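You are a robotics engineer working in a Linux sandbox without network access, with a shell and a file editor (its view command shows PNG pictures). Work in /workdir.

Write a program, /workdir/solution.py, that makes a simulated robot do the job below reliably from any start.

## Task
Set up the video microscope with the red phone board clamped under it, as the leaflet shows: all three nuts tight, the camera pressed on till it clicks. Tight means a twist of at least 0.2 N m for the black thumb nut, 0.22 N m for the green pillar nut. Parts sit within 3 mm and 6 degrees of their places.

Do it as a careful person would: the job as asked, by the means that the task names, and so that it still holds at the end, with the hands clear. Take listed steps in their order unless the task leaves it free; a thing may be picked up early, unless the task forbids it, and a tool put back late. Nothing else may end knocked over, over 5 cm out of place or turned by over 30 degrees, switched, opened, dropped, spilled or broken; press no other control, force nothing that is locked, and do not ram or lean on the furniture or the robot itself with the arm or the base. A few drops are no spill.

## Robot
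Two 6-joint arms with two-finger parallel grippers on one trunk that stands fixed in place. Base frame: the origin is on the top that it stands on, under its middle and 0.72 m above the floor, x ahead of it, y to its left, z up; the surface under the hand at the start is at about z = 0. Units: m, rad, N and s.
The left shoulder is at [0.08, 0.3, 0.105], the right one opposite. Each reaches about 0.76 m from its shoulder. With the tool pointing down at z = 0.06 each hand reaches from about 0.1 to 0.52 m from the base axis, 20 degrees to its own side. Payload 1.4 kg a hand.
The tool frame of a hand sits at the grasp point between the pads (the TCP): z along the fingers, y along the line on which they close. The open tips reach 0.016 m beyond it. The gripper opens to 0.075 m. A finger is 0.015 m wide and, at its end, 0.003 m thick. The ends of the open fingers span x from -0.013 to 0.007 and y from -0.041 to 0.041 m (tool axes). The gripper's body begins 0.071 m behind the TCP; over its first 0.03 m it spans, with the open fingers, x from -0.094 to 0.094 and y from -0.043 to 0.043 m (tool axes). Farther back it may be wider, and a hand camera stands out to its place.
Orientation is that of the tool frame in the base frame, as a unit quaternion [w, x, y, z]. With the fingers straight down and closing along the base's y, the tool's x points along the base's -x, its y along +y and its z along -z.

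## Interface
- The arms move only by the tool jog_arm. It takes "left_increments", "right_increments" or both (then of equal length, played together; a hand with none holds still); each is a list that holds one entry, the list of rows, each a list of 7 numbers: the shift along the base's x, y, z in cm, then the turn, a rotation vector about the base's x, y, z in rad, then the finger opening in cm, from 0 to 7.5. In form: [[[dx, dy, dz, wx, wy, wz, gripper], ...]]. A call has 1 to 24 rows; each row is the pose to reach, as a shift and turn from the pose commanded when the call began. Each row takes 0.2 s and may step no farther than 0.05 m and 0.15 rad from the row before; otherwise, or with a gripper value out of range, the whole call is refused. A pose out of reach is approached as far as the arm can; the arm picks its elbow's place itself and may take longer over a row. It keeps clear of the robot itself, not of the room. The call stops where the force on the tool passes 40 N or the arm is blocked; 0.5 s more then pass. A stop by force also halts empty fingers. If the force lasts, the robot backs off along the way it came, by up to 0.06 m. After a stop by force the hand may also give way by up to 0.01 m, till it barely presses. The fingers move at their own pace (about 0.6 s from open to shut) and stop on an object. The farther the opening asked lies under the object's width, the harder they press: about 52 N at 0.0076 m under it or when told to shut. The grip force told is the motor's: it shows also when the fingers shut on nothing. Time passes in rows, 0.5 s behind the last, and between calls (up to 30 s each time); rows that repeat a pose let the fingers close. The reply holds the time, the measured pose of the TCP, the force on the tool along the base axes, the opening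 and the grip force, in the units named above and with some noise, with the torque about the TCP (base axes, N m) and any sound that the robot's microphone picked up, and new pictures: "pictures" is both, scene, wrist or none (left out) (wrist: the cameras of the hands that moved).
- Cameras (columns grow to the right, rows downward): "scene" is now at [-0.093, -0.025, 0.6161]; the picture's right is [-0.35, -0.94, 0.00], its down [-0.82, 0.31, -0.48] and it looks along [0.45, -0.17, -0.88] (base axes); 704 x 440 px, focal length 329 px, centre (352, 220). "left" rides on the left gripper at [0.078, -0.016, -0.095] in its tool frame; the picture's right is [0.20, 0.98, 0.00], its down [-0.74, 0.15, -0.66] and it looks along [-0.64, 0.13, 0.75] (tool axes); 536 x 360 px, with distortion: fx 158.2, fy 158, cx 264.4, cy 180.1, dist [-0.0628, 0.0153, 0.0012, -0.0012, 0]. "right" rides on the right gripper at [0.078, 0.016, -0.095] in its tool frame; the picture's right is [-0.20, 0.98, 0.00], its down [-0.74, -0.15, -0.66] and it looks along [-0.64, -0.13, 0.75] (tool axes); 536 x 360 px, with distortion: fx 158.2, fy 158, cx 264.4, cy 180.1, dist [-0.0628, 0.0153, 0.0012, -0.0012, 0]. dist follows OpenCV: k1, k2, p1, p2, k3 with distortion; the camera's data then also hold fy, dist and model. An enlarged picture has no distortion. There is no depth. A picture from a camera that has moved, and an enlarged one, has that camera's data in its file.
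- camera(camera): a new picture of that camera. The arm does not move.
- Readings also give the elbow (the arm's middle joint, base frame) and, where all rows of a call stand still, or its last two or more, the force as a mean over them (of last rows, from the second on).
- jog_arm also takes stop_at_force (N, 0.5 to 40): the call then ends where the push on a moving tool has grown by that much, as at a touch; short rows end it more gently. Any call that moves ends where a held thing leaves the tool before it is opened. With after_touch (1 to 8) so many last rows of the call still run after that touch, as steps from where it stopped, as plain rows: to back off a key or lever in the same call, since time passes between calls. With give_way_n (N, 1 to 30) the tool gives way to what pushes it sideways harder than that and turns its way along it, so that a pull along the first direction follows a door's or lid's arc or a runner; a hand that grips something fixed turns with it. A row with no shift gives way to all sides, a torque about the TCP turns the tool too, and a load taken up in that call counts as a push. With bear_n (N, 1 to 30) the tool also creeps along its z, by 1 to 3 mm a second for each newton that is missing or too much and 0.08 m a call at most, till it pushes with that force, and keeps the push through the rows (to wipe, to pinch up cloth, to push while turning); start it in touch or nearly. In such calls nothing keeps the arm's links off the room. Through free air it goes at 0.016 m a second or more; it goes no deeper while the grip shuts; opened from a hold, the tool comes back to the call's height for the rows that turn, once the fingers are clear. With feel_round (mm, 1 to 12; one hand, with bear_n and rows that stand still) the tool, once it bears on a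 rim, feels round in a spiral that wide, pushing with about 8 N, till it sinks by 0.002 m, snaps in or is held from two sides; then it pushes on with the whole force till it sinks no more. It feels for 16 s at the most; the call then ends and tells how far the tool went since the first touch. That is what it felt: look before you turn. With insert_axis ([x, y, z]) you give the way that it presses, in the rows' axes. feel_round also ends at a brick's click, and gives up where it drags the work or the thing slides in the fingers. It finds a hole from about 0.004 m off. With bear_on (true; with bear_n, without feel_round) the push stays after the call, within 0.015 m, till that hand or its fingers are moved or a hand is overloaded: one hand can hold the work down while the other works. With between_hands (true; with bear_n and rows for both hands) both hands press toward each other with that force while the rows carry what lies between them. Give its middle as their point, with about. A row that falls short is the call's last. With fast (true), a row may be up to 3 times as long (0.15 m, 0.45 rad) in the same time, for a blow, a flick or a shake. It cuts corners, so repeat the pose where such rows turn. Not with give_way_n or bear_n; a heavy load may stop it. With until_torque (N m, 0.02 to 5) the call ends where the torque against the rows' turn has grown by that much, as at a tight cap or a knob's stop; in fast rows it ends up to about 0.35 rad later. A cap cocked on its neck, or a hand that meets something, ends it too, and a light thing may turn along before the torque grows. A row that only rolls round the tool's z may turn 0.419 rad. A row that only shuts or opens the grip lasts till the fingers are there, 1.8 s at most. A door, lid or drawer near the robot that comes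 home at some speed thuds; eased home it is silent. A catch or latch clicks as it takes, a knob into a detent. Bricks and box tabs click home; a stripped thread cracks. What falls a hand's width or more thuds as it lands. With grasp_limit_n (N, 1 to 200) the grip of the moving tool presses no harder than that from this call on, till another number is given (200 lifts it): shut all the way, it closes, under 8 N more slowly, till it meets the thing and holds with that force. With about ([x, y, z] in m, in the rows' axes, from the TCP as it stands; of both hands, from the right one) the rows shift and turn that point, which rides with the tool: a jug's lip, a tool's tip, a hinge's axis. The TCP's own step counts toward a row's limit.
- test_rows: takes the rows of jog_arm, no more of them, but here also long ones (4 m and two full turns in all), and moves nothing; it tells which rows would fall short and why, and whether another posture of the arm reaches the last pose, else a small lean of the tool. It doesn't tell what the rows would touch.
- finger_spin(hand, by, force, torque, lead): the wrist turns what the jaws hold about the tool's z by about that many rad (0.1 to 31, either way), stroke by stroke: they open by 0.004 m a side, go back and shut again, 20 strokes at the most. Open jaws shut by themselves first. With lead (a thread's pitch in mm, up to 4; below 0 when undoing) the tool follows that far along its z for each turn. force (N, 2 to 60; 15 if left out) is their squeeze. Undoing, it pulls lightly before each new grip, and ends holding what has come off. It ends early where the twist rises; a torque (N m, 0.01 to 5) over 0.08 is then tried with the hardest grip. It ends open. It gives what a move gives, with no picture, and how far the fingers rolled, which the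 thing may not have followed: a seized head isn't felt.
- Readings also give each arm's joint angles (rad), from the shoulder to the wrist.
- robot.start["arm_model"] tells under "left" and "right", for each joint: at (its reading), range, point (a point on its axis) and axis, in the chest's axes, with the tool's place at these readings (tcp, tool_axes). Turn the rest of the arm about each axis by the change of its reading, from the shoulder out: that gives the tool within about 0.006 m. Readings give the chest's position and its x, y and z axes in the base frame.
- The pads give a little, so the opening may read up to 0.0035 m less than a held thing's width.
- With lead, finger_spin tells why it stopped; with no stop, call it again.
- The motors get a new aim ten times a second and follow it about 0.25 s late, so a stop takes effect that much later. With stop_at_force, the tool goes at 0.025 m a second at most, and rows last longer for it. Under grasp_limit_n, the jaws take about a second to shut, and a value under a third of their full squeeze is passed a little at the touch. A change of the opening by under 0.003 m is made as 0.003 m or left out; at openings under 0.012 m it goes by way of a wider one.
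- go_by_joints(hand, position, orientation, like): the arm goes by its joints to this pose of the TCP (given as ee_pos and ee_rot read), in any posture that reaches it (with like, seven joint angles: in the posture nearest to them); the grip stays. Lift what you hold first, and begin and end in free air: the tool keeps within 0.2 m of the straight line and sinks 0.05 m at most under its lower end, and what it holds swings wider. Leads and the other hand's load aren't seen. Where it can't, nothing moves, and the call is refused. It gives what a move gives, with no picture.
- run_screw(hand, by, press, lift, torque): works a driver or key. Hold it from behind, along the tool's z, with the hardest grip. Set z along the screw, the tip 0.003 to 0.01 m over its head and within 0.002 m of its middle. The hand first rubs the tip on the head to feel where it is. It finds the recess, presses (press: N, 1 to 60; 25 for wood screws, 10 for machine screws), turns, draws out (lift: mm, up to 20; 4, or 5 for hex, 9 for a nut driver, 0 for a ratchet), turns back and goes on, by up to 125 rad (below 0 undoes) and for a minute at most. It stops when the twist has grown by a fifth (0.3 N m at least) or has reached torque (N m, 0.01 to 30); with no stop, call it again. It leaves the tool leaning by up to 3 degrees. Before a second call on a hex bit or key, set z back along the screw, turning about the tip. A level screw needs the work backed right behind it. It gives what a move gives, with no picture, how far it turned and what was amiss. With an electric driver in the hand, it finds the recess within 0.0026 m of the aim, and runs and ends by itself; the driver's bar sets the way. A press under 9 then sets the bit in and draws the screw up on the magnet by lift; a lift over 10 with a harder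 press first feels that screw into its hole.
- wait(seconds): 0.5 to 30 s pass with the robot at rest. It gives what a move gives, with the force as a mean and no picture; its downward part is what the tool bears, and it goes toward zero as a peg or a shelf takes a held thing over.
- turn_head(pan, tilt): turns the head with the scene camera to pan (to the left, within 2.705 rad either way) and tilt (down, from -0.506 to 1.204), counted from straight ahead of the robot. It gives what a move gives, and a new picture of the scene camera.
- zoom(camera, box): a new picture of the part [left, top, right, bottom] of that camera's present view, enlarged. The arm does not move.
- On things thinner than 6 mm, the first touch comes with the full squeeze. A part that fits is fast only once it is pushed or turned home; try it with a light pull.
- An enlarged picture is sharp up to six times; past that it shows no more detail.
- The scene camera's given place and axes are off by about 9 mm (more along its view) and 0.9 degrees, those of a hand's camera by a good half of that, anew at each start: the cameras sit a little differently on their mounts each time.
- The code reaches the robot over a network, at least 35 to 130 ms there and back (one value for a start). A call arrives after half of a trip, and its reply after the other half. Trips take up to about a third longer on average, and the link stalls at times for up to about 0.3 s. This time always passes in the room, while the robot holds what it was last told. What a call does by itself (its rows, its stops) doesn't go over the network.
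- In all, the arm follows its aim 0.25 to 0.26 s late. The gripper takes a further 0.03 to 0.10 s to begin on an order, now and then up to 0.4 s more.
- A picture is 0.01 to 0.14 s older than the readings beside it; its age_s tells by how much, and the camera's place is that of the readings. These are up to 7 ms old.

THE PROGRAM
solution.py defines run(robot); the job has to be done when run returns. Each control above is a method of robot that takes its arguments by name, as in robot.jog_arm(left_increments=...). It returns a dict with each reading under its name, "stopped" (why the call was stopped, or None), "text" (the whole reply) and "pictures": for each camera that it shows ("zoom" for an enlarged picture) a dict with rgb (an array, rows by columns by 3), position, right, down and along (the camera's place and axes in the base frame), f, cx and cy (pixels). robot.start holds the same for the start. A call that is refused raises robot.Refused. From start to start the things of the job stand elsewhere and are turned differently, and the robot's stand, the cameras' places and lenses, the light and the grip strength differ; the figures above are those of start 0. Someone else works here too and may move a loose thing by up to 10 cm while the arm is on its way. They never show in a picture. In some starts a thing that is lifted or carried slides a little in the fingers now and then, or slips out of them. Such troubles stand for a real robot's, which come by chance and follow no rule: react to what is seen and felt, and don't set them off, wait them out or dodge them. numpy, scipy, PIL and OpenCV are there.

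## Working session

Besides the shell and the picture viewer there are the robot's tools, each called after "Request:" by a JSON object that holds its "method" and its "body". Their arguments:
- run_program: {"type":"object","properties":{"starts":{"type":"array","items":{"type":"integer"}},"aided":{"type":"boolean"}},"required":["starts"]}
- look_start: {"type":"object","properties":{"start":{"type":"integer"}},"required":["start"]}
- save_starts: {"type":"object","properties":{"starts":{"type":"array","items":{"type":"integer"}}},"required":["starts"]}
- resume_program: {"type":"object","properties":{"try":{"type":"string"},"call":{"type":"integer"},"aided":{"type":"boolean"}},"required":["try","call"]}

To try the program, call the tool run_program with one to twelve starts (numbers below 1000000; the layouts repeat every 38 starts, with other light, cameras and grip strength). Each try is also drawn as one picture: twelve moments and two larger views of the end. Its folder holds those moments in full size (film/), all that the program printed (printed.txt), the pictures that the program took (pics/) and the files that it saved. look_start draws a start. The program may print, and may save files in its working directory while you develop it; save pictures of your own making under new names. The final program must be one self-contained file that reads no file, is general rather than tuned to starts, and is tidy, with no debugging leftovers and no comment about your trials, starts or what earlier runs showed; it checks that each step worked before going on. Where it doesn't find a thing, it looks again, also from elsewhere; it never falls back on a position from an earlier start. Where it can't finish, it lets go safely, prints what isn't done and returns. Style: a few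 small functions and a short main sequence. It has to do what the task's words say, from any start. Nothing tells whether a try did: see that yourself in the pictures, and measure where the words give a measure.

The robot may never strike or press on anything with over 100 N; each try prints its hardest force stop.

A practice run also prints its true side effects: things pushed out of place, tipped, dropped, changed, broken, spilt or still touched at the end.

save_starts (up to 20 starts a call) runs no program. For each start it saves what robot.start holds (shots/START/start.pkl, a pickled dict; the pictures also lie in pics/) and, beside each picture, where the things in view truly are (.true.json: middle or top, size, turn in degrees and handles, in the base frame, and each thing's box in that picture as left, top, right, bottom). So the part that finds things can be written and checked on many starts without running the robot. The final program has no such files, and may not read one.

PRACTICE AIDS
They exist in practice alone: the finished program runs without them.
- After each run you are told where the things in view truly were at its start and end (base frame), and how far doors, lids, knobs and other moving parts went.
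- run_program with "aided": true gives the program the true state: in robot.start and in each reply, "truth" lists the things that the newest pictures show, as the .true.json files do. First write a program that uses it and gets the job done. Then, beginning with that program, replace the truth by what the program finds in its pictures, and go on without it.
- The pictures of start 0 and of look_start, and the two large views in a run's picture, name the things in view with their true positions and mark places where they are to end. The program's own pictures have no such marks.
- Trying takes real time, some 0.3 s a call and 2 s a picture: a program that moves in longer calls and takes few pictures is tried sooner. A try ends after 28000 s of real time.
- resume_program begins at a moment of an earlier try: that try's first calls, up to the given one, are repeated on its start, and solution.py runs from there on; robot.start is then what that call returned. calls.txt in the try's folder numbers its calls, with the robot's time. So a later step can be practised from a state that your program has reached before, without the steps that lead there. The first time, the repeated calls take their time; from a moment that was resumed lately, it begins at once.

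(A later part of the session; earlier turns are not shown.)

```bash
cd /workdir; cat dev/src/60_bench*
```

```text
# ---------------------------------------------------------------- the bench: things, looking and finding a way

ROUND = 24                                        # the symmetry given to round things
ON_TABLE = spread((25, 25, 0.1), (0.001, 0.001, 0.2))
MODEL_ERROR = spread(0.12, 0.003)
GIRTH = np.repeat([74.0, 97.5], [8, 4])           # the robot keeps its arms apart as if their spines were this thick


class Thing(Frame):
    """Something with a shape. It lies at height rest till it is moved, and looks the same after each 1/symmetry turn."""

    def __init__(self, belief, name, shape, symmetry=1, rest=0.0):
        super().__init__(belief, None, pose(), spread(0, 0))
        self.name, self.shape, self.symmetry, self.rest = name, shape, symmetry, rest
        self.found = self.mapped = self.dropped = self.seated = False

    @property
    def middle(self):
        return apply(self.T, self.shape.middle)

    @property
    def corners(self):
        return apply(self.T, self.shape.corners)

    @property
    def upright(self):
        return self.T[2, 2] > 0.7

    def lose(self):
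        self.attach(None)
        self.found, self.dropped, self.rest = False, True, 0.0

    def turns(self):
        return [pose(R=rz(2 * PI * k / self.symmetry)) for k in range(self.symmetry)]

    def lies(self):
        """The ways in which it may lie on the table: upright or, if it is round or square and has fallen, on its side."""
        lies = [pose((0, 0, self.rest)), pose((0, 0, self.shape.hi[0]), ry(PI / 2))]
        return lies if self.dropped and self.symmetry >= 4 and self.shape.hi[2] > 10 else lies[:1]


class Clutter:
    """How far points are from whatever else stands about: all that could lie behind pixels which don't show bare mat."""
    CELL, CORNER, COUNT = 10.0, np.array([-400.0, -1100.0, 0.0]), (140, 220, 72)

    def __init__(self, surveys):
        floor = np.stack(np.meshgrid(*map(np.arange, self.COUNT[:2]), 0, indexing='ij'), -1)[:, :, 0] * self.CELL + self.CORNER
        free, mat = np.zeros((*floor.shape[:2], 30), bool), np.zeros(floor.shape[:2], bool)
        for survey in surveys:
            survey.camera.recall(survey.view)
            bare = cv2.morphologyEx(survey.mat.astype(np.uint8), cv2.MORPH_OPEN, np.ones((7, 7))) > 0
            clear = cv2.morphologyEx((bare | survey.covered).astype(np.uint8), cv2.MORPH_CLOSE, np.ones((5, 5))) > 0
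            for level in reversed(range(free.shape[2])):
                pixels = survey.view.project(floor + UP * level * self.CELL)
                inside = survey.view.inside(pixels)
                free[..., level] |= inside & (survey.lookup(clear, pixels) | survey.lookup(survey.robot, pixels) & (floor[..., 0] < 150))
            mat |= inside & survey.lookup(bare, pixels)
        labels, _ = ndimage.label(ndimage.binary_opening(mat))
        rows = np.argwhere(labels == np.bincount(labels[labels > 0]).argmax())
        table = cv2.fillConvexPoly(np.zeros(mat.shape, np.uint8), cv2.convexHull(np.r_[rows, rows * (0, 1)][:, ::-1].astype(np.int32)), 1)
        height = np.where(free.any(2), np.minimum((free.argmax(2) + 1) // 2, 8), self.COUNT[2])
        height[floor[..., 0] < 20] = 0
        self.set_heights(ndimage.median_filter(np.where(table, height, self.COUNT[2]), 2))

    def set_heights(self, height):
        self.height, self.room = height, np.full(self.COUNT, np.inf, np.float32)
        for level in np.unique(height[height > 0]):
            aside, above = ndimage.distance_transform_edt(height < level), np.maximum(np.arange(self.COUNT[2]) - level + 1, 0)
            self.room = np.minimum(self.room, self.CELL * np.hypot(aside[..., None], above, dtype=np.float32))

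    def distance(self, points):
        return ndimage.map_coordinates(self.room, ((points - self.CORNER) / self.CELL).T, order=1, mode='nearest')


class Bench:
    def __init__(self, robot):
        self.robot, self.belief = robot, Belief()
        self.arms = [Arm(robot, self.belief, hand) for hand in SIDE]
        self.arms[1].other, self.arms[0].other = self.arms
        self.head = Head(robot, self.belief)
        self.plan = None
        self.things, self.surveys, self.clutter, self.chance = [], [], None, np.random.default_rng(0)
        self.jaws, self.stand = Thing(self.belief, 'fingers', None), self.add(Thing(self.belief, 'stand', STAND))

    def add(self, thing):
        self.things.append(thing)
        return thing

    @property
    def parts(self):
        return [thing for thing in self.things if isinstance(thing, Part)]

    def scene(self, *without):
        return [(thing.shape, thing.T) for thing in self.things if thing.found and thing not in without]

    def robot_bodies(self):
        return [body for arm in self.arms for body in arm.bodies(arm.q)] + [MAST]

    def see(self, view, camera, thing, slack=None, least=0.45, others=None):
        """Fits the thing to the view and learns from that; tells whether it is there.

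        slack tells which frames may have slipped, and how far; it is emptied when the view shows that they have.
        """
        view.T = camera.T
        if others is None:
            arm = camera.parent
            others = self.scene(thing) + (self.robot_bodies() if camera is self.head else arm.bodies(arm.q)[:1] + arm.other.bodies(arm.other.q))
        doubt = thing.doubt(camera) + MODEL_ERROR
        fit = locate(view, thing.shape, thing.T, doubt, others)
        if slack:
            known, enough = self.belief.P.copy(), max(0.5 * fit.count, 35 + 0.6 * thing.shape.radius)
            for frame, cov in slack.items():
                frame.loosen(cov)
            wide = thing.doubt(camera) + MODEL_ERROR
            if fit.score < 0.85:
                far = locate(view, thing.shape, thing.T, wide, others)
                fit = far if far.score > max(fit.score + 0.15, 0.6) and far.count > enough else fit
            surprise = gap(thing.T, fit.T)
            if fit.score < 0.6 or fit.count <= enough or surprise @ (np.linalg.inv(doubt) - np.linalg.inv(wide)) @ surprise < 14:
                self.belief.P = known
            else:
                slack.clear()
        return fit.count >= 12 and fit.score >= least and self.learn(camera, thing, fit)

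    def learn(self, camera, thing, fit):
        """Takes in a fit, allowing for a model that is a little off, most of all in the distance that its size tells."""
        carry, sight = lever(fit.T[:3, 3] - fit.middle), np.r_[fit.middle - camera.T[:3, 3], 0, 0, 0] * 0.2 / thing.shape.radius
        soften = np.linalg.inv(np.eye(6) + fit.info @ (carry @ MODEL_ERROR @ carry.T + np.outer(sight, sight)))
        self.belief.observe(thing.slope(camera), soften @ fit.info, soften @ (fit.pull + fit.info @ gap(thing.T, fit.T)))
        return True

    def look(self, camera, things, slack=None, points=None):
        """Takes one picture of the things and gives those that it shows. The slack goes for the first and the last."""
        points = np.concatenate([thing.corners for thing in things]) if points is None else points
        if not camera.face(points):
            return []
        view = camera.zoom(points, 16.0 if slack else 8.0)
        return [thing for thing in things if self.see(view, camera, thing, slack if thing in (things[0], things[-1]) else None)]

    def look_round(self, arm, things, slack, points=None):
        """Looks from both hands and from the head. If one of them finds a slip, those before it look again."""
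        cameras, shown = [arm.camera, arm.other.camera, self.head], []
        for k, camera in enumerate(cameras):
            unused = bool(slack)
            shown += self.look(camera, things, slack, points)
            if unused and not slack:
                cameras += cameras[:k]
        return shown

    def clearance(self, arm, path, opening, load=None, without=(), beside=(PARKED,)):
        """The least room round the arm, and round a load (points in the tool frame), at each of these joint angles.

        beside lists the joint angles that the other arm takes meanwhile.
        """
        balls = np.array([arm.balls(q, opening) for q in path])
        if load is not None:
            balls = np.concatenate([balls, [np.c_[apply(arm.tool(q), load), np.zeros(len(load))] for q in path]], 1)
        radius = balls[..., 3] + np.minimum(0.3 * balls[..., 3], 5)
        room = np.minimum(balls[..., 2] + 6, self.clutter.distance(balls[..., :3].reshape(-1, 3)).reshape(radius.shape) + 6) - radius
        own = [(FOOT_ZONE, arm.foot), (FOOT, arm.foot), MAST]
        others = [(FOOT_ZONE, arm.other.foot), (COLUMN_ZONE, arm.other.foot), *(body for q in beside for body in arm.other.bodies(q))]
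        for bodies, extra in ((self.scene(*without), 0), (own, 4), (others, 7)):
            for shape, T in bodies:
                local = apply(inv(T), balls[..., :3])
                near = ((local > shape.lo - radius[..., None] - 40) & (local < shape.hi + radius[..., None] + 40)).all(-1)
                room[near] = np.minimum(room[near], shape.distance(local[near]) - radius[near] - extra)
        for k, q in enumerate(path):
            upper = apply(inv(arm.mount.T @ pose(links(q)[0], rz(q[0]) @ ry(q[1]))), balls[k, 8:, :3])
            room[k, 8:] = np.minimum(room[k, 8:], UPPER_LINK.distance(upper) - radius[k, 8:] - 6)
        apart = cdist(np.concatenate([arm.spine(q) for q in path]), np.concatenate([arm.other.spine(q) for q in beside]))
        apart = apart - np.tile(GIRTH, len(path))[:, None] - np.tile(GIRTH, len(beside))
        return np.minimum(room.min(1), 2 * apart.reshape(len(path), -1).min(1)).clip(max=40)

    def travel(self, arm, q, opening=None):
        """Takes the arm to those joint angles, with the other one out of the way. The fingers only move in free air."""
        self.park(arm.other)
        if opening not in (None, arm.opening):
            self.swing(arm, Route(self, arm, arm.target).climb(arm.target)[-1])
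            arm.grip(opening)
        self.swing(arm, q)

    def park(self, arm):
        if np.abs(arm.q - PARKED).max() > 0.15:
            self.swing(arm, PARKED)

    def swing(self, arm, q):
        for _ in range(3):
            try:
                return arm.swing(*Route(self, arm, q).find())
            except Stopped as stop:
                print(f'The {arm.hand} arm was held up: {stop}')
        raise Trouble(f'the {arm.hand} arm does not get through')


class Route:
    """The search for a way along which an arm, with what it holds, can swing to a goal."""

    def __init__(self, bench, arm, goal):
        self.bench, self.arm, self.ends = bench, arm, [arm.target, goal]
        self.load = None if arm.held is None else apply(arm.held.local, arm.held.shape.sketch)
        self.chance, self.checked, self.ample = bench.chance, {}, 22
        self.tight = self.room(self.ends) - 2

    def room(self, path):
        arm = self.arm
        room = self.bench.clearance(arm, path, arm.width if arm.held else max(arm.width, arm.opening), self.load, [arm.held], [arm.other.q])
        return np.where([arm.nimble(q) for q in path], room, np.minimum(room, 0))

    def tips(self, path):
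        return np.array([self.arm.tool(q)[:3, 3] for q in path])

    def free(self, path):
        """Where there is room enough; near its ends the way may be as tight as they are."""
        away = np.linalg.norm(self.tips(path)[:, None] - self.tips(self.ends), axis=2)
        return self.room(path) > np.minimum((self.tight + self.ample / 150 * away).min(1), self.ample)

    def climb(self, q):
        """Short steps from q toward ever more room."""
        steps = []
        for _ in range(10):
            tries = q + joint_moves(q, unit(self.chance.normal(size=(40, 6)) + (0, 0, 1, 0, 0, 0)) * 22 / LEVERAGE, 30.0)
            room = self.room(tries)
            q = tries[room.argmax()]
            steps.append(q)
            if room.max() > 34:
                break
        return steps

    def shortest(self, nodes):
        """The shortest chain of nodes from the first to the second with all its links free, or None."""
        spots = np.c_[np.array(nodes) * (60, 60, 60, 60, 60, 40), self.tips(nodes)]
        cost = np.linalg.norm(spots[:, None] - spots, axis=2) ** 1.05 + 40
        while True:
            for (a, b), free in self.checked.items():
                cost[a, b] = cost[b, a] = cost[a, b] if free else np.inf
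            before, chain = dijkstra(cost, indices=1, return_predecessors=True)[1], [0]
            if before[0] < 0 or len(self.checked) > 900:
                return None
            while chain[-1] != 1:
                chain.append(before[chain[-1]])
            for link in zip(chain, chain[1:]):
                if link not in self.checked:
                    self.checked[link] = self.free(joint_steps(nodes[link[0]], nodes[link[1]], 12.0, 0.1)).all()
                if not self.checked[link]:
                    break
            else:
                return [nodes[k] for k in chain[1:]]

    def find(self):
        nodes = list(self.ends)
        for attempt, self.ample in enumerate((22, 22, 22, 15, 15, 10, 10)):
            stops, self.checked = [], {link: free for link, free in self.checked.items() if free or attempt not in (3, 5)}
            for end in self.ends:
                steps = self.climb(end)
                tucked = np.r_[steps[-1][0], -0.45, 1.2, 1.2, 0, steps[-1][5]]
                stops += steps + [steps[-1] + share * (tucked - steps[-1]) - (0, rise, 0, 0, 0, 0) + self.chance.normal(0, 0.1 * attempt, 6)
                                  for share in (0, 0.2, 0.45, 0.9) for rise in (0, 0.15, 0.35) if share or rise]
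            nodes += [q for q, free in zip(stops, self.free(stops)) if free]
            way = self.shortest(nodes)
            if way:
                return way
        raise Trouble('there is no clear way for the arm')
```

```bash
cd /workdir; cat dev/src/85_skills* 
```

```text
# ---------------------------------------------------------------- picking and placing

THREAD = 6.5                                      # how high over its seat a nut meets the thread
STAND_DECK = 22.9                                 # just over the blocks of the clamps
NUDGED, FALLEN = spread((12, 12, 0.3), (0.003, 0.003, 0.2)), spread((8, 8, 4), (0.1, 0.1, 0.2))


def in_hand(part, slide, across=0.4):
    """The doubt about a held part that may have slid that far between the fingers, mostly downward."""
    carry, down = lever(part.local[:3, 3]), np.r_[part.parent.T[2, :3] * (slide, 0, slide), 0, 0, 0]
    return carry @ (spread((across * slide, 0.1, across * slide), (0.004, 0.025 * slide, 0.004)) + np.outer(down, down)) @ carry.T


def over(part, goal, height):
    """The tool's pose that holds the part that high over its goal."""
    T = lifted(goal, height)
    return part.parent.eased(T @ inv(part.local), T[:3, 3]) if height > part.seat.snug + 4 else T @ inv(part.local)


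def look_at_held(bench, part):
    """Looks how the part hangs in the fingers."""
    bench.look(part.parent.camera, [part], {part: in_hand(part, 8.0, 0.6)})


def take_hold(plan):
    """Shuts the fingers on the part. That centres it between them, and squares it up unless it jams on its edges."""
    part, arm = plan.part, plan.arm
    arm.grip(0, plan.pinch.squeeze)
    excess = arm.width + 1.5 - plan.pinch.width
    if not -3.5 < excess < 3.5 + 22 * abs(plan.skew):
        part.dropped = True
        raise Trouble(f'the fingers did not shut on the {part.name}')
    x, _, z, _, pitch, _ = gap(pose(), inv(part.T @ plan.approach) @ arm.T)
    part.put(arm, arm.T @ inv((plan.approach if excess > 5 else plan.grasp) @ pose((x, 0, z), ry(pitch))), spread(0, 0))
    part.loosen(in_hand(part, 0.5, 1.2 + 15 * abs(plan.skew)) + spread(0, 0.1 * abs(plan.skew)))
    arm.held, arm.held_width, arm.clicked = part, arm.width, False


def make_sure(bench, plan):
    """Looks from the hand, or else from the head, whether the part still lies where the plan has it."""
    part, arm = plan.part, plan.arm
    part.loosen(spread((1, 1, 0), (0, 0, 0.02)))
    slack = {part: FALLEN if part.dropped else NUDGED}
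    if hidden(bench, plan, arm.q, part.T):
        bench.look(bench.head, [part], slack)
    else:
        part.found = bool(bench.look(arm.camera, [part], {**slack, arm: SWAY}))
    if not part.found or norm(gap(part.origin @ plan.grasp, part.T @ plan.grasp)[:3]) > 12:
        raise Trouble(f'the {part.name} is not where it was')


def fetch(bench, plan):
    """Goes to the part, makes sure of it from close by, if need be over what is in the way, and takes hold of it."""
    part, arm = plan.part, plan.arm
    part.local = part.local @ plan.pick_turn
    part.origin = part.T
    before = backed(part.T @ plan.approach, STANDOFF)
    higher = (arm.solve(lifted(before, rise)) for rise in range(20, 140, 20) if hidden(bench, plan, arm.joints(before), part.T))
    for q in islice((q for q in higher if q is not None and not hidden(bench, plan, q, part.T) and bench.clearance(arm, [q], plan.opening)[0] > 5), 1):
        bench.travel(arm, q, plan.opening)
        make_sure(bench, plan)
    bench.travel(arm, arm.joints(before), plan.opening)
    for distance in (14, 0):
        make_sure(bench, plan)
        if arm.settle(backed(part.T @ plan.approach, distance), np.array([1.5, 1.5, 0.8]) + distance) > 5 + distance:
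            arm.line(backed(arm.T, STANDOFF - distance), 8.0)
            part.found = False
            raise Trouble(f'something is in the way at the {part.name}')
    part.origin = part.T
    take_hold(plan)


def lift(bench, plan):
    """Raises the held part clear of the table, or of its guide, and looks how it hangs."""
    part, arm = plan.part, plan.arm
    rise = part.seat.entry + 14 - part.miss[2] if part.near_seat else STANDOFF + part.origin[2, 3] - part.T[2, 3]
    while rise > 0 and arm.solve(lifted(arm.aimed, rise)) is None:
        rise -= 2
    arm.line(lifted(arm.aimed, max(rise, 0)), 8.0)
    part.loosen(in_hand(part, 0.6))
    look_at_held(bench, part)
    bench.look(bench.head, [part], {arm: SWAY})


def attend(bench, plan):
    """Takes the idle hand to where its camera sees the held part and its seat from another side than the working one."""
    part, arm, idle = plan.part, plan.arm, plan.arm.other
    spot, work = part.seat.T[:3, 3] + UP * part.seat.entry, [plan.goal @ pose(R=rz(-k * plan.sweep / 3)) @ plan.grasp for k in range(4)]
    beside = [arm.q, *(arm.joints(backed(lifted(T, plan.drop), back)) for T in work[:4 if plan.sweep else 1] for back in (0, STANDOFF))]
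    side = unit((arm.camera.T[:3, 3] - spot)[:2])
    points = np.r_[apply(lifted(plan.goal, part.seat.entry + 6), part.shape.sketch), apply(plan.goal, part.shape.sketch)]
    bodies = bench.scene(part) + arm.bodies(arm.q)

    def cost(way):
        return abs(norm(way) - 240) / 200 + 2 * abs(unit(way)[2] - 0.5) + abs(unit(way[:2]) @ side) / 2

    choices = outlooks(bench, idle, spot, cost, [q for q in beside if q is not None])
    shown = [in_sight(idle, q, points, bodies + idle.bodies(q)[:1]).mean() - k / 200 for k, q in enumerate(choices)]
    try:
        if choices:
            bench.swing(idle, choices[np.argmax(shown)])
    except Trouble:
        bench.park(idle)


def watch(bench, plan):
    """Looks at the held part and what it is to go on, from both hands and from the head."""
    part, arm, stand = plan.part, plan.arm, bench.stand
    stand.loosen(spread((0.1, 0.1, 0), (0, 0, 0.001)))
    seen = bench.look(arm.other.camera, [stand], {stand: NUDGED / 4, arm.other: SWAY}) + bench.look(bench.head, [stand], {stand: NUDGED / 4})
    if not (seen or bench.look(arm.camera, [stand])):
        stand.found = False
        raise Trouble('the stand is not where it was')
    spot = part.seat.T[:3, 3] + UP * part.seat.entry
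    marks = [t for t in bench.things if t is stand or t.seated and t.shape.distance(apply(inv(t.T), spot[None]))[0] < 45]
    near = np.r_[part.corners, spot + np.array([(x, y, -min(spot[2] - 10, 45)) for x in (-20, 20) for y in (-20, 20)])]
    part.loosen(in_hand(part, 0.5))
    look_at_held(bench, part)
    bench.look_round(arm, [*marks, part], {arm: SWAY}, near)


def allow_for_slide(bench, plan):
    """Makes sure that the hand has room at the seat with the part as it now hangs."""
    actual = replace(plan, grasp=inv(plan.part.local))
    if norm(gap(plan.grasp, actual.grasp) * (1, 1, 1, 50, 50, 50)) > 6:
        cost, plan.drop = seat_cost(bench, actual, plan.goal)
        if cost == np.inf:
            raise Trouble(f'the {plan.part.name} has slid too far in the fingers')


def carry(bench, plan):
    """Brings the held part close over its seat."""
    part, arm, entry = plan.part, plan.arm, plan.part.seat.entry
    allow_for_slide(bench, plan)
    stops = [arm.joints(over(part, plan.goal, entry + rise)) for rise in (26, 20, 14, 8)]
    stops = [q for q in stops if q is not None and arm.nimble(q)]
    if not stops:
        raise Trouble(f'the {part.name} cannot be held over its place')
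    bench.travel(arm, stops[0])
    attend(bench, plan)
    watch(bench, plan)
    allow_for_slide(bench, plan)
    arm.settle(over(part, plan.goal, entry + 6), 1.5)
    watch(bench, plan)


def wiggle(bench, plan, T, size, depth, hopping=False):
    """Rubs the held part round about the tool pose T, pressing lightly so that it drops into its guide, and lets it sink."""
    arm, axis, path = plan.arm, pose(apply(T, plan.part.local[:3, 3])), []
    way, twist = bench.chance.uniform(0, 2 * PI), (0.015 if size > 2 else 0.04) * (plan.part.symmetry < ROUND)
    for k in range(18):
        reach = size * math.sin(1.26 * k) * (not hopping)
        shift = pose(reach * rz(way + 0.29 * k)[:, 0] - 1.5 * UP, rz(twist * math.sin(0.9 * k)))
        hop = hopping * size / 400 * bench.chance.choice((-1, 1), 6) * bench.chance.uniform(0.6, 1.3, 6)
        path.append(arm.pushing(axis @ shift @ inv(axis) @ T, axis[:3, 3], 0.7) + hop)
    arm.send(arm.along(T, 2.5) + path + arm.along(lifted(T, -depth), 1.6, start=lifted(T, -3)))


def resting_height(plan):
    """How high over its seat the part is when the hand can take it no lower."""
    part, seat = plan.part, plan.part.seat
    tips = apply(inv(part.local), fingers(round(plan.arm.width)).corners)[:, 2].min()
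    return THREAD if seat.twist else 3.0 if seat.click else max(plan.drop, -tips)


def beside_stud(plan, attempt):
    """Feels whether a nut that has gone down hangs free instead of resting on its thread."""
    part, arm = plan.part, plan.arm
    arm.line(lifted(arm.T, -part.miss[2] - 2.5), 2.0)
    free = part.miss[2] < 2.3 - attempt / 3
    arm.relax()
    if free:
        arm.loosen(SWAY)
    return free


def enter(bench, plan):
    """Gets the part into its guide. Where it catches, it is raised and tried again close by."""
    part, arm, level = plan.part, plan.arm, plan.part.seat.snug
    for attempt in range(20):
        goal = pose(0.6 * math.sqrt(attempt) * rz(2.4 * attempt)[:, 0]) @ plan.goal
        arm.glide(over(part, goal, level + 4))
        end = min(resting_height(plan), level)
        wiggle(bench, plan, over(part, goal, level), 4.0, min(7, level - end + 4), (attempt + (part.symmetry == ROUND)) % 2)
        down = part.miss[2] < max(level - 3.2, end + 1.5 + attempt / 20)
        if down and not (part.seat.twist and beside_stud(plan, attempt)):
            return
        arm.line(lifted(arm.T, level + 6 - part.miss[2]), 4.0)
        if part.seat.twist and part.miss[2] < level - 1.5:
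            return arm.relax()
        if down or attempt % 3 == 1:
            watch(bench, plan)
    raise Trouble(f'the {part.name} does not go onto its guide')


def lay(bench, plan):
    """Holds a part that is too thin to feel its pocket just over it, and shifts it till it is seen to be in line."""
    part, arm = plan.part, plan.arm
    for attempt in range(5):
        arm.settle(over(part, plan.goal, max(resting_height(plan), 1.5) + 1.0), np.array([0.4, 0.4, 0.9]))
        watch(bench, plan)
        if np.abs(part.corners - apply(plan.goal, part.shape.corners))[:, :2].max() < 0.55 + attempt / 10:
            return


def slide(bench, plan):
    """Follows the guide down. Where the part sticks, it is rocked and held more loosely."""
    part, arm, stuck = plan.part, plan.arm, 0
    while (way := part.miss[2] - resting_height(plan)) > 1.8 and stuck < 4:
        before = part.miss[2]
        arm.line(lifted(arm.T, -min(way + 3, 10)), 2.0)
        if before - part.miss[2] < min(way - 1.8, 4):
            stuck += 1
            if part.seat.let_go and part.symmetry > 1:
                arm.grip(0, 4)
            wiggle(bench, plan, arm.T, 1.0, 4)
    if way > max(part.seat.let_go - plan.drop, 4) or norm(part.miss[:2]) > 6:
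        raise Trouble(f'the {part.name} does not go down')
    plan.drop = max(part.miss[2], 0) * bool(part.seat.let_go)


def screw_down(plan):
    """Turns a nut clockwise, stroke by stroke, till three strokes running have ended against its twist."""
    part, arm, goal, tight = plan.part, plan.arm, plan.goal, 0
    shares = np.linspace(0, 1, int(plan.sweep / 0.13) + 2)
    arc = [arm.joints(lifted(goal, 0.5 - 2 * share) @ pose(R=rz(-plan.sweep * share)) @ plan.grasp) for share in shares]
    for _ in range(int(2.5 * THREAD * 2 * PI / plan.sweep)):
        arm.opening = plan.pinch.width + 9
        reached = np.argmin([norm(q - arm.q) for q in arc])
        arm.send([arm.target, *joint_steps(arm.q, arc[reached], 10.0, 0.1)[1:-1], *arc[reached::-1]])
        arm.opening = 0
        try:
            arm.send([arm.target, *arc[1:]], until_torque=part.seat.twist + 0.1)
            tight = 0
        except Stopped as stop:
            tight = tight + 1 if 'torque' in str(stop) else 0
        part.put(arm, lifted(goal, THREAD / 2), spread(1.0, 0.01))
        if tight == 3:
            part.loose = False
            return
    raise Trouble(f'the {part.name} does not come tight')


def press_on(plan):
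    """Pushes the part straight down, harder and harder, till it clicks."""
    part, arm = plan.part, plan.arm
    for force in range(4, 39, 2):
        T = over(part, plan.goal, part.miss[2])
        arm.send(joint_steps(arm.target, arm.pushing(T, part.middle, force), 8.0, 0.05)[1:])
        if arm.clicked:
            return
    raise Trouble(f'the {part.name} does not click')


def let_go(plan, host):
    """Opens the fingers and draws them back."""
    part, arm = plan.part, plan.arm
    arm.relax()
    arm.held = None
    part.attach(host)
    part.loose &= not (part.seat.click and arm.clicked)
    arm.grip(plan.pinch.width + 8)
    arm.line(backed(arm.aimed, STANDOFF), 8.0)


def touchdown(bench, plan):
    """The tool's pose at which the part as it now hangs meets the table at its stopover, level if that can be done."""
    part, goal = plan.part, plan.stopover @ plan.seat_turn
    level = pick_cost(bench, replace(plan, grasp=inv(part.local), skew=0), goal, [part]) < np.inf
    tool = goal @ (inv(part.local) if level else plan.grasp)
    return lifted(tool, apply(goal, part.shape.corners)[:, 2].min() - apply(tool @ part.local, part.shape.corners)[:, 2].min())


def set_down(bench, plan):
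    """Carries the held part to its stopover and leaves it there."""
    part, arm = plan.part, plan.arm
    bench.travel(arm, arm.joints(lifted(touchdown(bench, plan), STANDOFF)))
    look_at_held(bench, part)
    tool = touchdown(bench, plan)
    arm.settle(lifted(tool, 6), 2.5)
    arm.line(lifted(tool, -4), 2.0)
    let_go(plan, None)
    part.put(None, levelled(part.T, plan.stopover @ plan.seat_turn), spread((2, 2, 0.1), (0.001, 0.001, 0.04)))
    part.rest = part.T[2, 3] * part.upright


def vantages(bench, arm, point):
    """Leaves the hand where it is, then takes it out of the way, then to other places from which it sees the point."""
    yield
    bench.park(arm)
    yield
    for q in outlooks(bench, arm, point)[:9:4]:
        bench.travel(arm, q)
        yield


def check(bench, plan):
    """Looks whether the part sits on its seat, from elsewhere too if it does not show at once or seems to be off."""
    part, seat, arm, doubts = plan.part, plan.part.seat, plan.arm, 0
    astray = spread((2, 2, 1 + max(plan.drop / 2, min(seat.entry, 25) / 3)), 0.05)
    for _ in vantages(bench, arm, apply(seat.T, part.shape.middle)):
        part.put(seat.host, seat.T, spread((0.7, 0.7, 1.2), 0.02))
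        part.found = part in bench.look_round(arm, [seat.host, part], {part: astray})
        doubts += part.found and not part.home
        if part.home or doubts == 2:
            break
    if not part.found:
        part.lose()
    part.loose |= bool(seat.twist) and not part.home
    part.seated = part.home and not part.loose


def pushers(bench, part, point, way):
    """Ways for fingertips to stand against that point of a seated flat part's edge, just over the blocks of the clamps.

    One finger of the open hand takes a long side; the nearly shut hand takes an end, astride the stud.
    """
    low, opening = STAND_DECK - part.seat.T[2, 3], 13 if way[1] else part.pinches[0].width + 9
    for arm, side, tilt in product(bench.arms, (1, -1), TILTS[4:]):
        pinch = Pinch(opening, low, low + 2.5)
        tool = pinch.tool(side, tilt)
        pad = apply(tool, PAD)
        reach = (pad[pad[:, 2] < pinch.high] @ way).max() if way[1] else -opening / 2
        yield Plan(part, arm, pinch, pose(point - reach * way) @ tool, abs(tilt))


def push_edge(bench, part, point, way, distance):
    """Pushes a flat part that way, from that distance till that point of its edge is in its place."""
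    def costed(plan):
        end = part.seat.T @ plan.grasp
        start = pose(-(distance + 4) * ahead) @ end
        return replace(plan, cost=plan.cost + strain(bench, plan.arm, [end, start, backed(start, STANDOFF)], plan.pinch.width, [part]))

    ahead = part.seat.T[:3, :3] @ way
    for plan in cheapest(map(costed, pushers(bench, part, point, way)))[:1]:
        arm, start = plan.arm, pose(-(distance + 4) * way) @ plan.grasp
        bench.travel(arm, arm.joints(backed(part.seat.T @ start, STANDOFF)), plan.pinch.width)
        for height in (8, 0):
            bench.look(arm.camera, [bench.stand], {arm: SWAY})
            if arm.settle(lifted(part.seat.T @ start, height), np.array([1.5, 1.5, 0.7]) + height) > 5 + height:
                arm.line(backed(arm.T, STANDOFF), 8.0)
                return arm
        for beyond in (2, 3.5, 5, 6.5):
            arm.line(part.seat.T @ pose(beyond * way) @ plan.grasp, 0.8)
            if gap(part.seat.T @ plan.grasp, arm.T)[:3] @ ahead > 0.8:
                break
        arm.line(lifted(part.seat.T @ start, 2), 3.0)
        arm.line(backed(arm.aimed, STANDOFF), 8.0)
        return arm


def nudge(bench, plan):
    """Pushes a flat part that rides on its guides in between them, each time where its edge stands out most."""
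    part, (x, y, _) = plan.part, plan.part.shape.hi
    points = np.array([(0, y, 0), (0, -y, 0), *((side * x, along, 0) for side in (1, -1) for along in (0, 22, -22))])
    ways = -np.sign(points) * np.where(points[:, :1], (1, 0, 0), (0, 1, 0))
    for _ in range(6):
        out = dots(points - apply(inv(part.seat.T) @ part.T, points), ways) - np.abs(points[:, 1] * ways[:, 0]) / 100
        if part.seated or not part.found or out.max() > 9:
            return
        k = np.argmax(out + bench.chance.normal(0, 0.25, len(out)))
        check(bench, replace(plan, arm=push_edge(bench, part, points[k], ways[k], max(out[k], 0)) or plan.arm))
```

```bash
cd /workdir; cat dev/src/80_survey* dev/src/90_main*
```

```text
# ---------------------------------------------------------------- getting to know the bench

SURE, DOUBTFUL = 0.42, 0.2                        # merits of a sighting


def rise(arm):
    """Takes a hand from where it starts up and back over its own foot."""
    (x, y, _), path, T = arm.T[:3, 3], [], arm.T
    for height, tilt in ((135, 0.05), (175, 0.2), (220, 0.38), (290, 0.65)):
        start, T = T, pose((x, y, height), ry(PI - tilt))
        path += arm.along(T, start=start)
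    arm.send(path)
    arm.swing(PARKED)


def mark(thing, surveys):
    for survey in surveys:
        survey.camera.recall(survey.view)
        survey.explain(thing.shape, thing.T)


def sight(bench, thing, survey):
    """The best fit of the thing in a wide view, with its merit and the way it lies."""
    survey.camera.recall(survey.view)
    finds = [(*survey.find(thing, lie, bench.scene(thing) + survey.bodies), lie, survey) for lie in thing.lies()]
    return max(finds, key=lambda find: find[0])


def sunk(bench, thing, T):
    """Whether the thing, at that pose, would be well inside another."""
    shape, level = thing.shape, np.abs(T[2, :3]) < 0.7
    inner = np.concatenate([shape.middle + (shape.points - shape.middle) * np.where(level, share, 1) for share in (0.3, 0.8)])
    return any(other.distance(apply(inv(U) @ T, inner)).min() < -0.5 for other, U in bench.scene(thing))


def repose(bench, thing, T, lie, eye):
    """Where on its line of sight a thing rests that was seen at T, and the doubt about that."""
    way = (eye - T[:3, 3]) / (eye - T[:3, 3])[2]
    level = levelled(pose(way * (lie[2, 3] - T[2, 3])) @ T, lie)
    aslant = norm(gap(level, T)[3:]) > 0.1
    if not (thing.dropped and (aslant or sunk(bench, thing, level))):
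        return level, ON_TABLE
    T = pose(-way * apply(T, thing.shape.corners)[:, 2].min()) @ T if aslant else level
    while sunk(bench, thing, T):
        T = pose(way / 2) @ T
    return T, spread((25, 25, 1.5), (0.05, 0.05, 0.2))


def adopt(bench, thing, fit, lie, survey):
    """Takes the thing to be where the fit says; if it is new, it and its holder are entered in the first surveys."""
    survey.camera.recall(survey.view)
    thing.put(None, *repose(bench, thing, fit.T, lie, survey.view.T[:3, 3]))
    thing.found = bench.learn(survey.camera, thing, fit)
    if not thing.mapped:
        for other in bench.surveys:
            other.camera.recall(other.view)
            if other is not survey and survey in bench.surveys:
                bench.see(other.view, other.camera, thing, least=0.6)
        thing.mapped = True
        mark(thing, bench.surveys)
        if thing.rest:
            holder = bench.add(Thing(bench.belief, 'holder', HOLDER if thing.shape is MONITOR else BLOCK, 2))
            holder.put(thing, lifted(thing.T, -thing.rest), spread(0.5, 0.005))
            holder.attach(None)
            holder.found = True
            mark(holder, bench.surveys)


def survey_table(bench):
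    """Looks for the stand and all parts, the coloured and the large ones first, and maps what else stands about."""
    bench.surveys = [Survey(bench.head, bench.head.mosaic(pan, TABLE_GRID), bench.robot_bodies()) for pan in (0.5, -0.6)]
    for thing in sorted(bench.things, key=lambda t: (t is not bench.stand, np.ptp(t.shape.solids[0].colour) < 60, -t.shape.radius)):
        merit, *find = max((sight(bench, thing, survey) for survey in bench.surveys), key=lambda find: find[0])
        if merit > SURE:
            adopt(bench, thing, *find)
    bench.clutter = Clutter(bench.surveys)


def see_fingers(bench, arm):
    """Learns how the hand's camera sits from a picture of the fingers."""
    jaws = bench.jaws
    jaws.shape = fingers(round(arm.width, 1))
    jaws.put(arm, arm.T, spread(0.1, 0.001))
    return bench.see(arm.camera.zoom(jaws.corners[jaws.shape.corners[:, 2] > -50]), arm.camera, jaws, least=0.35, others=[])


def outlooks(bench, arm, point, cost=norm, beside=(PARKED,)):
    """Joint angles, all in free air, at which the hand's camera has the point before it, sorted by a cost of the way from there to the camera."""
    choices = []
    for q in bench.chance.uniform((-1.7, -0.7, 0.6, -0.2, -0.9, -1.2), (1.7, 1.0, 2.2, 1.4, 0.9, 1.2), (12000, 6)):
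        T = arm.tool(q)
        eye = T @ arm.camera.local
        x, y, z = apply(inv(eye), point)
        if 110 < T[2, 3] < 260 + 0.7 * point[2] and T[2, 2] < -0.4 and abs(x) < 0.7 * z and abs(y) < 0.45 * z and arm.nimble(q):
            choices.append((cost(eye[:3, 3] - point), q))
    choices = (q for _, q in sorted(choices, key=lambda choice: choice[0]))
    return list(islice((q for q in choices if bench.clearance(arm, [q], WIDE_OPEN, beside=beside)[0] > 36), 40))


def calibrate(bench):
    """Learns where the hands and cameras truly are, from unlike views of the stand and of the fingers."""
    bench.look(bench.head, [bench.stand])
    for arm in bench.arms:
        see_fingers(bench, arm)
        choices, visited = outlooks(bench, arm, bench.stand.middle), []
        for _ in choices[:4]:
            visited.append(max(choices, key=lambda q: min((norm(q - other) for other in visited), default=0)))
            bench.travel(arm, visited[-1])
            bench.look(arm.camera, [bench.stand])
            see_fingers(bench, arm)
    bench.clutter = Clutter(bench.surveys)


def peer(bench, interest):
    """A hand's view of the patch of table that is of most interest; what it shows is of no more interest after."""
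    near = np.linalg.norm(TABLE_GRID[interest > 0, None] - TABLE_GRID[interest > 0], axis=2) < 70
    rows = np.flatnonzero(interest)[near[np.argmax(near @ interest[interest > 0])]]
    points, options = TABLE_GRID[rows] + 5 * UP, []
    for arm in bench.arms:
        for q in outlooks(bench, arm, points.mean(0)):
            shown = in_sight(arm, q, points, bench.scene() + arm.bodies(q)[:1])
            options.append((shown @ interest[rows] / (300 + norm(arm.tool(q)[:3, 3] - points.mean(0))), arm, q, shown))
    interest[rows] /= 2
    if options:
        _, arm, q, shown = max(options, key=lambda option: option[0])
        interest[rows[shown]] = 0
        bench.travel(arm, q, WIDE_OPEN)
        yield Survey(arm.camera, arm.camera.zoom(points, 50), bench.robot_bodies())


def wide_views(bench, place, interest):
    """Ever more views of the table: round that place, then all over, then into the places that stay of interest."""
    head, way = bench.head, place - bench.head.T[:3, 3]
    near = TABLE_GRID[np.linalg.norm((TABLE_GRID - place)[:, :2], axis=1) < 150]
    for arm in bench.arms:
        if len(near) and arm.T[2, 3] < 300:
            yield Survey(arm.camera, arm.camera.zoom(near), bench.robot_bodies())
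        bench.park(arm)
    for pan, points in ((math.atan2(way[1], way[0]), near), (0.7, TABLE_GRID), (-0.8, TABLE_GRID)):
        yield Survey(head, head.mosaic(pan, points), bench.robot_bodies())
    for _ in range(10):
        if interest.any():
            yield from peer(bench, interest)


def clues(thing, survey, merit, fit):
    """How much each point of the table is worth a closer look: where the thing may show, or something else of its size does."""
    places, areas = survey.blots()
    hints = [(place, math.exp(-math.log(area / thing.shape.radius ** 2 / 1.7) ** 2)) for place, area in zip(places, areas)]
    hints += [(apply(fit.T, thing.shape.middle), 4 * merit)] if merit > DOUBTFUL else []
    return np.max([weight * (np.linalg.norm((TABLE_GRID - place)[:, :2], axis=1) < 30) for place, weight in hints + [(0, 0)]], 0)


def search(bench, thing):
    """Searches for a thing that was hidden, moved or dropped. What is hidden or doubtful gets a closer look."""
    place = thing.middle if thing.mapped else np.mean([other.middle for other in bench.things if other.found] or TABLE_GRID, 0)
    nearness = 1 / (1 + (np.linalg.norm((TABLE_GRID - place)[:, :2], axis=1) / (120 if thing.mapped else 400)) ** 2)
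    nearness *= (bench.clutter.distance(TABLE_GRID + 100 * UP) > 15) & (TABLE_GRID[:, 0] > 0)
    vacant = np.min([shape.distance(apply(inv(T), TABLE_GRID + 3 * UP)) for shape, T in bench.scene() + bench.robot_bodies()], 0) > 8
    interest, hinted = nearness * vacant, np.zeros(len(TABLE_GRID))
    for survey in wide_views(bench, place, interest):
        for other in bench.things:
            if other.found:
                mark(other, [survey])
        merit, fit, lie, _ = sight(bench, thing, survey)
        if merit > SURE:
            adopt(bench, thing, fit, lie, survey)
            bench.clutter = Clutter(bench.surveys)
            return True
        if survey.camera is bench.head:
            pixels = survey.view.project(TABLE_GRID)
            hinted = np.maximum(hinted, 8 * nearness * clues(thing, survey, merit, fit))
            interest[:] = np.maximum(interest * (~survey.view.inside(pixels) | survey.lookup(survey.covered | survey.robot, pixels)), hinted)
    return False


def find_again(bench, thing):
    """Searches twice at the most, the second time as for a thing that has fallen."""
    for _ in range(2):
        if search(bench, thing):
            return
        if thing.mapped:
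            thing.lose()
    raise Hopeless(f'the {thing.name} is not to be found')


# ---------------------------------------------------------------- the job

def deliver(bench, plan):
    """Brings the held part to its seat, fastens it and lets go."""
    part = plan.part
    if not (part.loose and part.engaged):
        lift(bench, plan)
        carry(bench, plan)
        if part.shape is BOARD:
            lay(bench, plan)
        else:
            enter(bench, plan)
            slide(bench, plan)
    if part.seat.twist:
        screw_down(plan)
    if part.seat.click:
        press_on(plan)
    let_go(plan, part.seat.host)
    check(bench, plan)
    if part.shape in (CRADLE, BOARD):
        nudge(bench, plan)
    if not part.seated:
        raise Trouble(f'the {part.name} does not sit right')


def advance(bench, part):
    """Takes the part to its seat or, if it lies badly for that, it or another to a handier place."""
    for thing in (bench.stand, *bench.parts):
        if not thing.found and (thing.mapped or thing in (bench.stand, part) or part.shape is BRACKET):
            find_again(bench, thing)
    bench.plan = plan = choose(bench, part)
    fetch(bench, plan)
    if plan.stopover is None:
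        deliver(bench, plan)
    else:
        lift(bench, plan)
        set_down(bench, plan)


def withdraw(bench, arm):
    """Raises an empty hand over the loose things, as far as there is room."""
    path, room = [], min(bench.clearance(arm, [arm.q], arm.width)[0], 10) - 1
    for rise in np.arange(10, 125 - arm.T[2, 3], 10):
        q = arm.solve(lifted(arm.aimed, rise))
        if q is None or bench.clearance(arm, [q], arm.width)[0] < room:
            break
        path.append(q)
    arm.send(path)


def recover(bench, plan):
    """Frees the hand after something went wrong."""
    part, arm = plan.part, plan.arm
    if arm.held and part.engaged and plan.stopover is None:
        plan.drop = max(part.miss[2], 0)
        let_go(plan, part.seat.host)
        check(bench, plan)
    elif arm.held:
        lift(bench, plan)
        spots = [part.origin] if part.shape is BOARD else free_spots(bench, part)
        set_down(bench, min((setting_down(bench, [plan], T) for T in spots), key=lambda way: way.cost))
    else:
        if arm.width < plan.pinch.width + 6:
            arm.grip(plan.opening)
        if part.near_seat and plan.stopover is None:
            check(bench, plan)
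        elif not part.found:
            withdraw(bench, arm)


def install(bench, part):
    """Brings one part to its seat, beginning anew whenever something goes wrong."""
    unfinished = None
    for _ in range(14):
        try:
            if unfinished:
                recover(bench, unfinished)
            bench.plan = unfinished = None
            if not part.seated:
                advance(bench, part)
        except Trouble as trouble:
            print(f'{trouble}; trying again')
            unfinished = bench.plan
            if unfinished:
                unfinished.part.failed.append(unfinished)
        if part.seated and not unfinished:
            return
    raise Hopeless(f'the {part.name} could not be put in its place')


def finish(bench):
    """Lays down what is still held and takes both hands clear."""
    for arm in bench.arms:
        try:
            if arm.held:
                recover(bench, bench.plan)
            bench.park(arm)
        except Trouble as trouble:
            print(f'The {arm.hand} hand is not clear: {trouble}')


def run(robot):
    bench = Bench(robot)
    add_kit(bench)
    try:
        for arm in bench.arms:
            rise(arm)
        survey_table(bench)
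        if not bench.stand.found:
            find_again(bench, bench.stand)
        calibrate(bench)
        for part in bench.parts:
            install(bench, part)
    except (Trouble, Hopeless) as trouble:
        print(f'Stopped: {trouble}. Not in place:', ', '.join(part.name for part in bench.parts if not part.seated))
    finish(bench)
```

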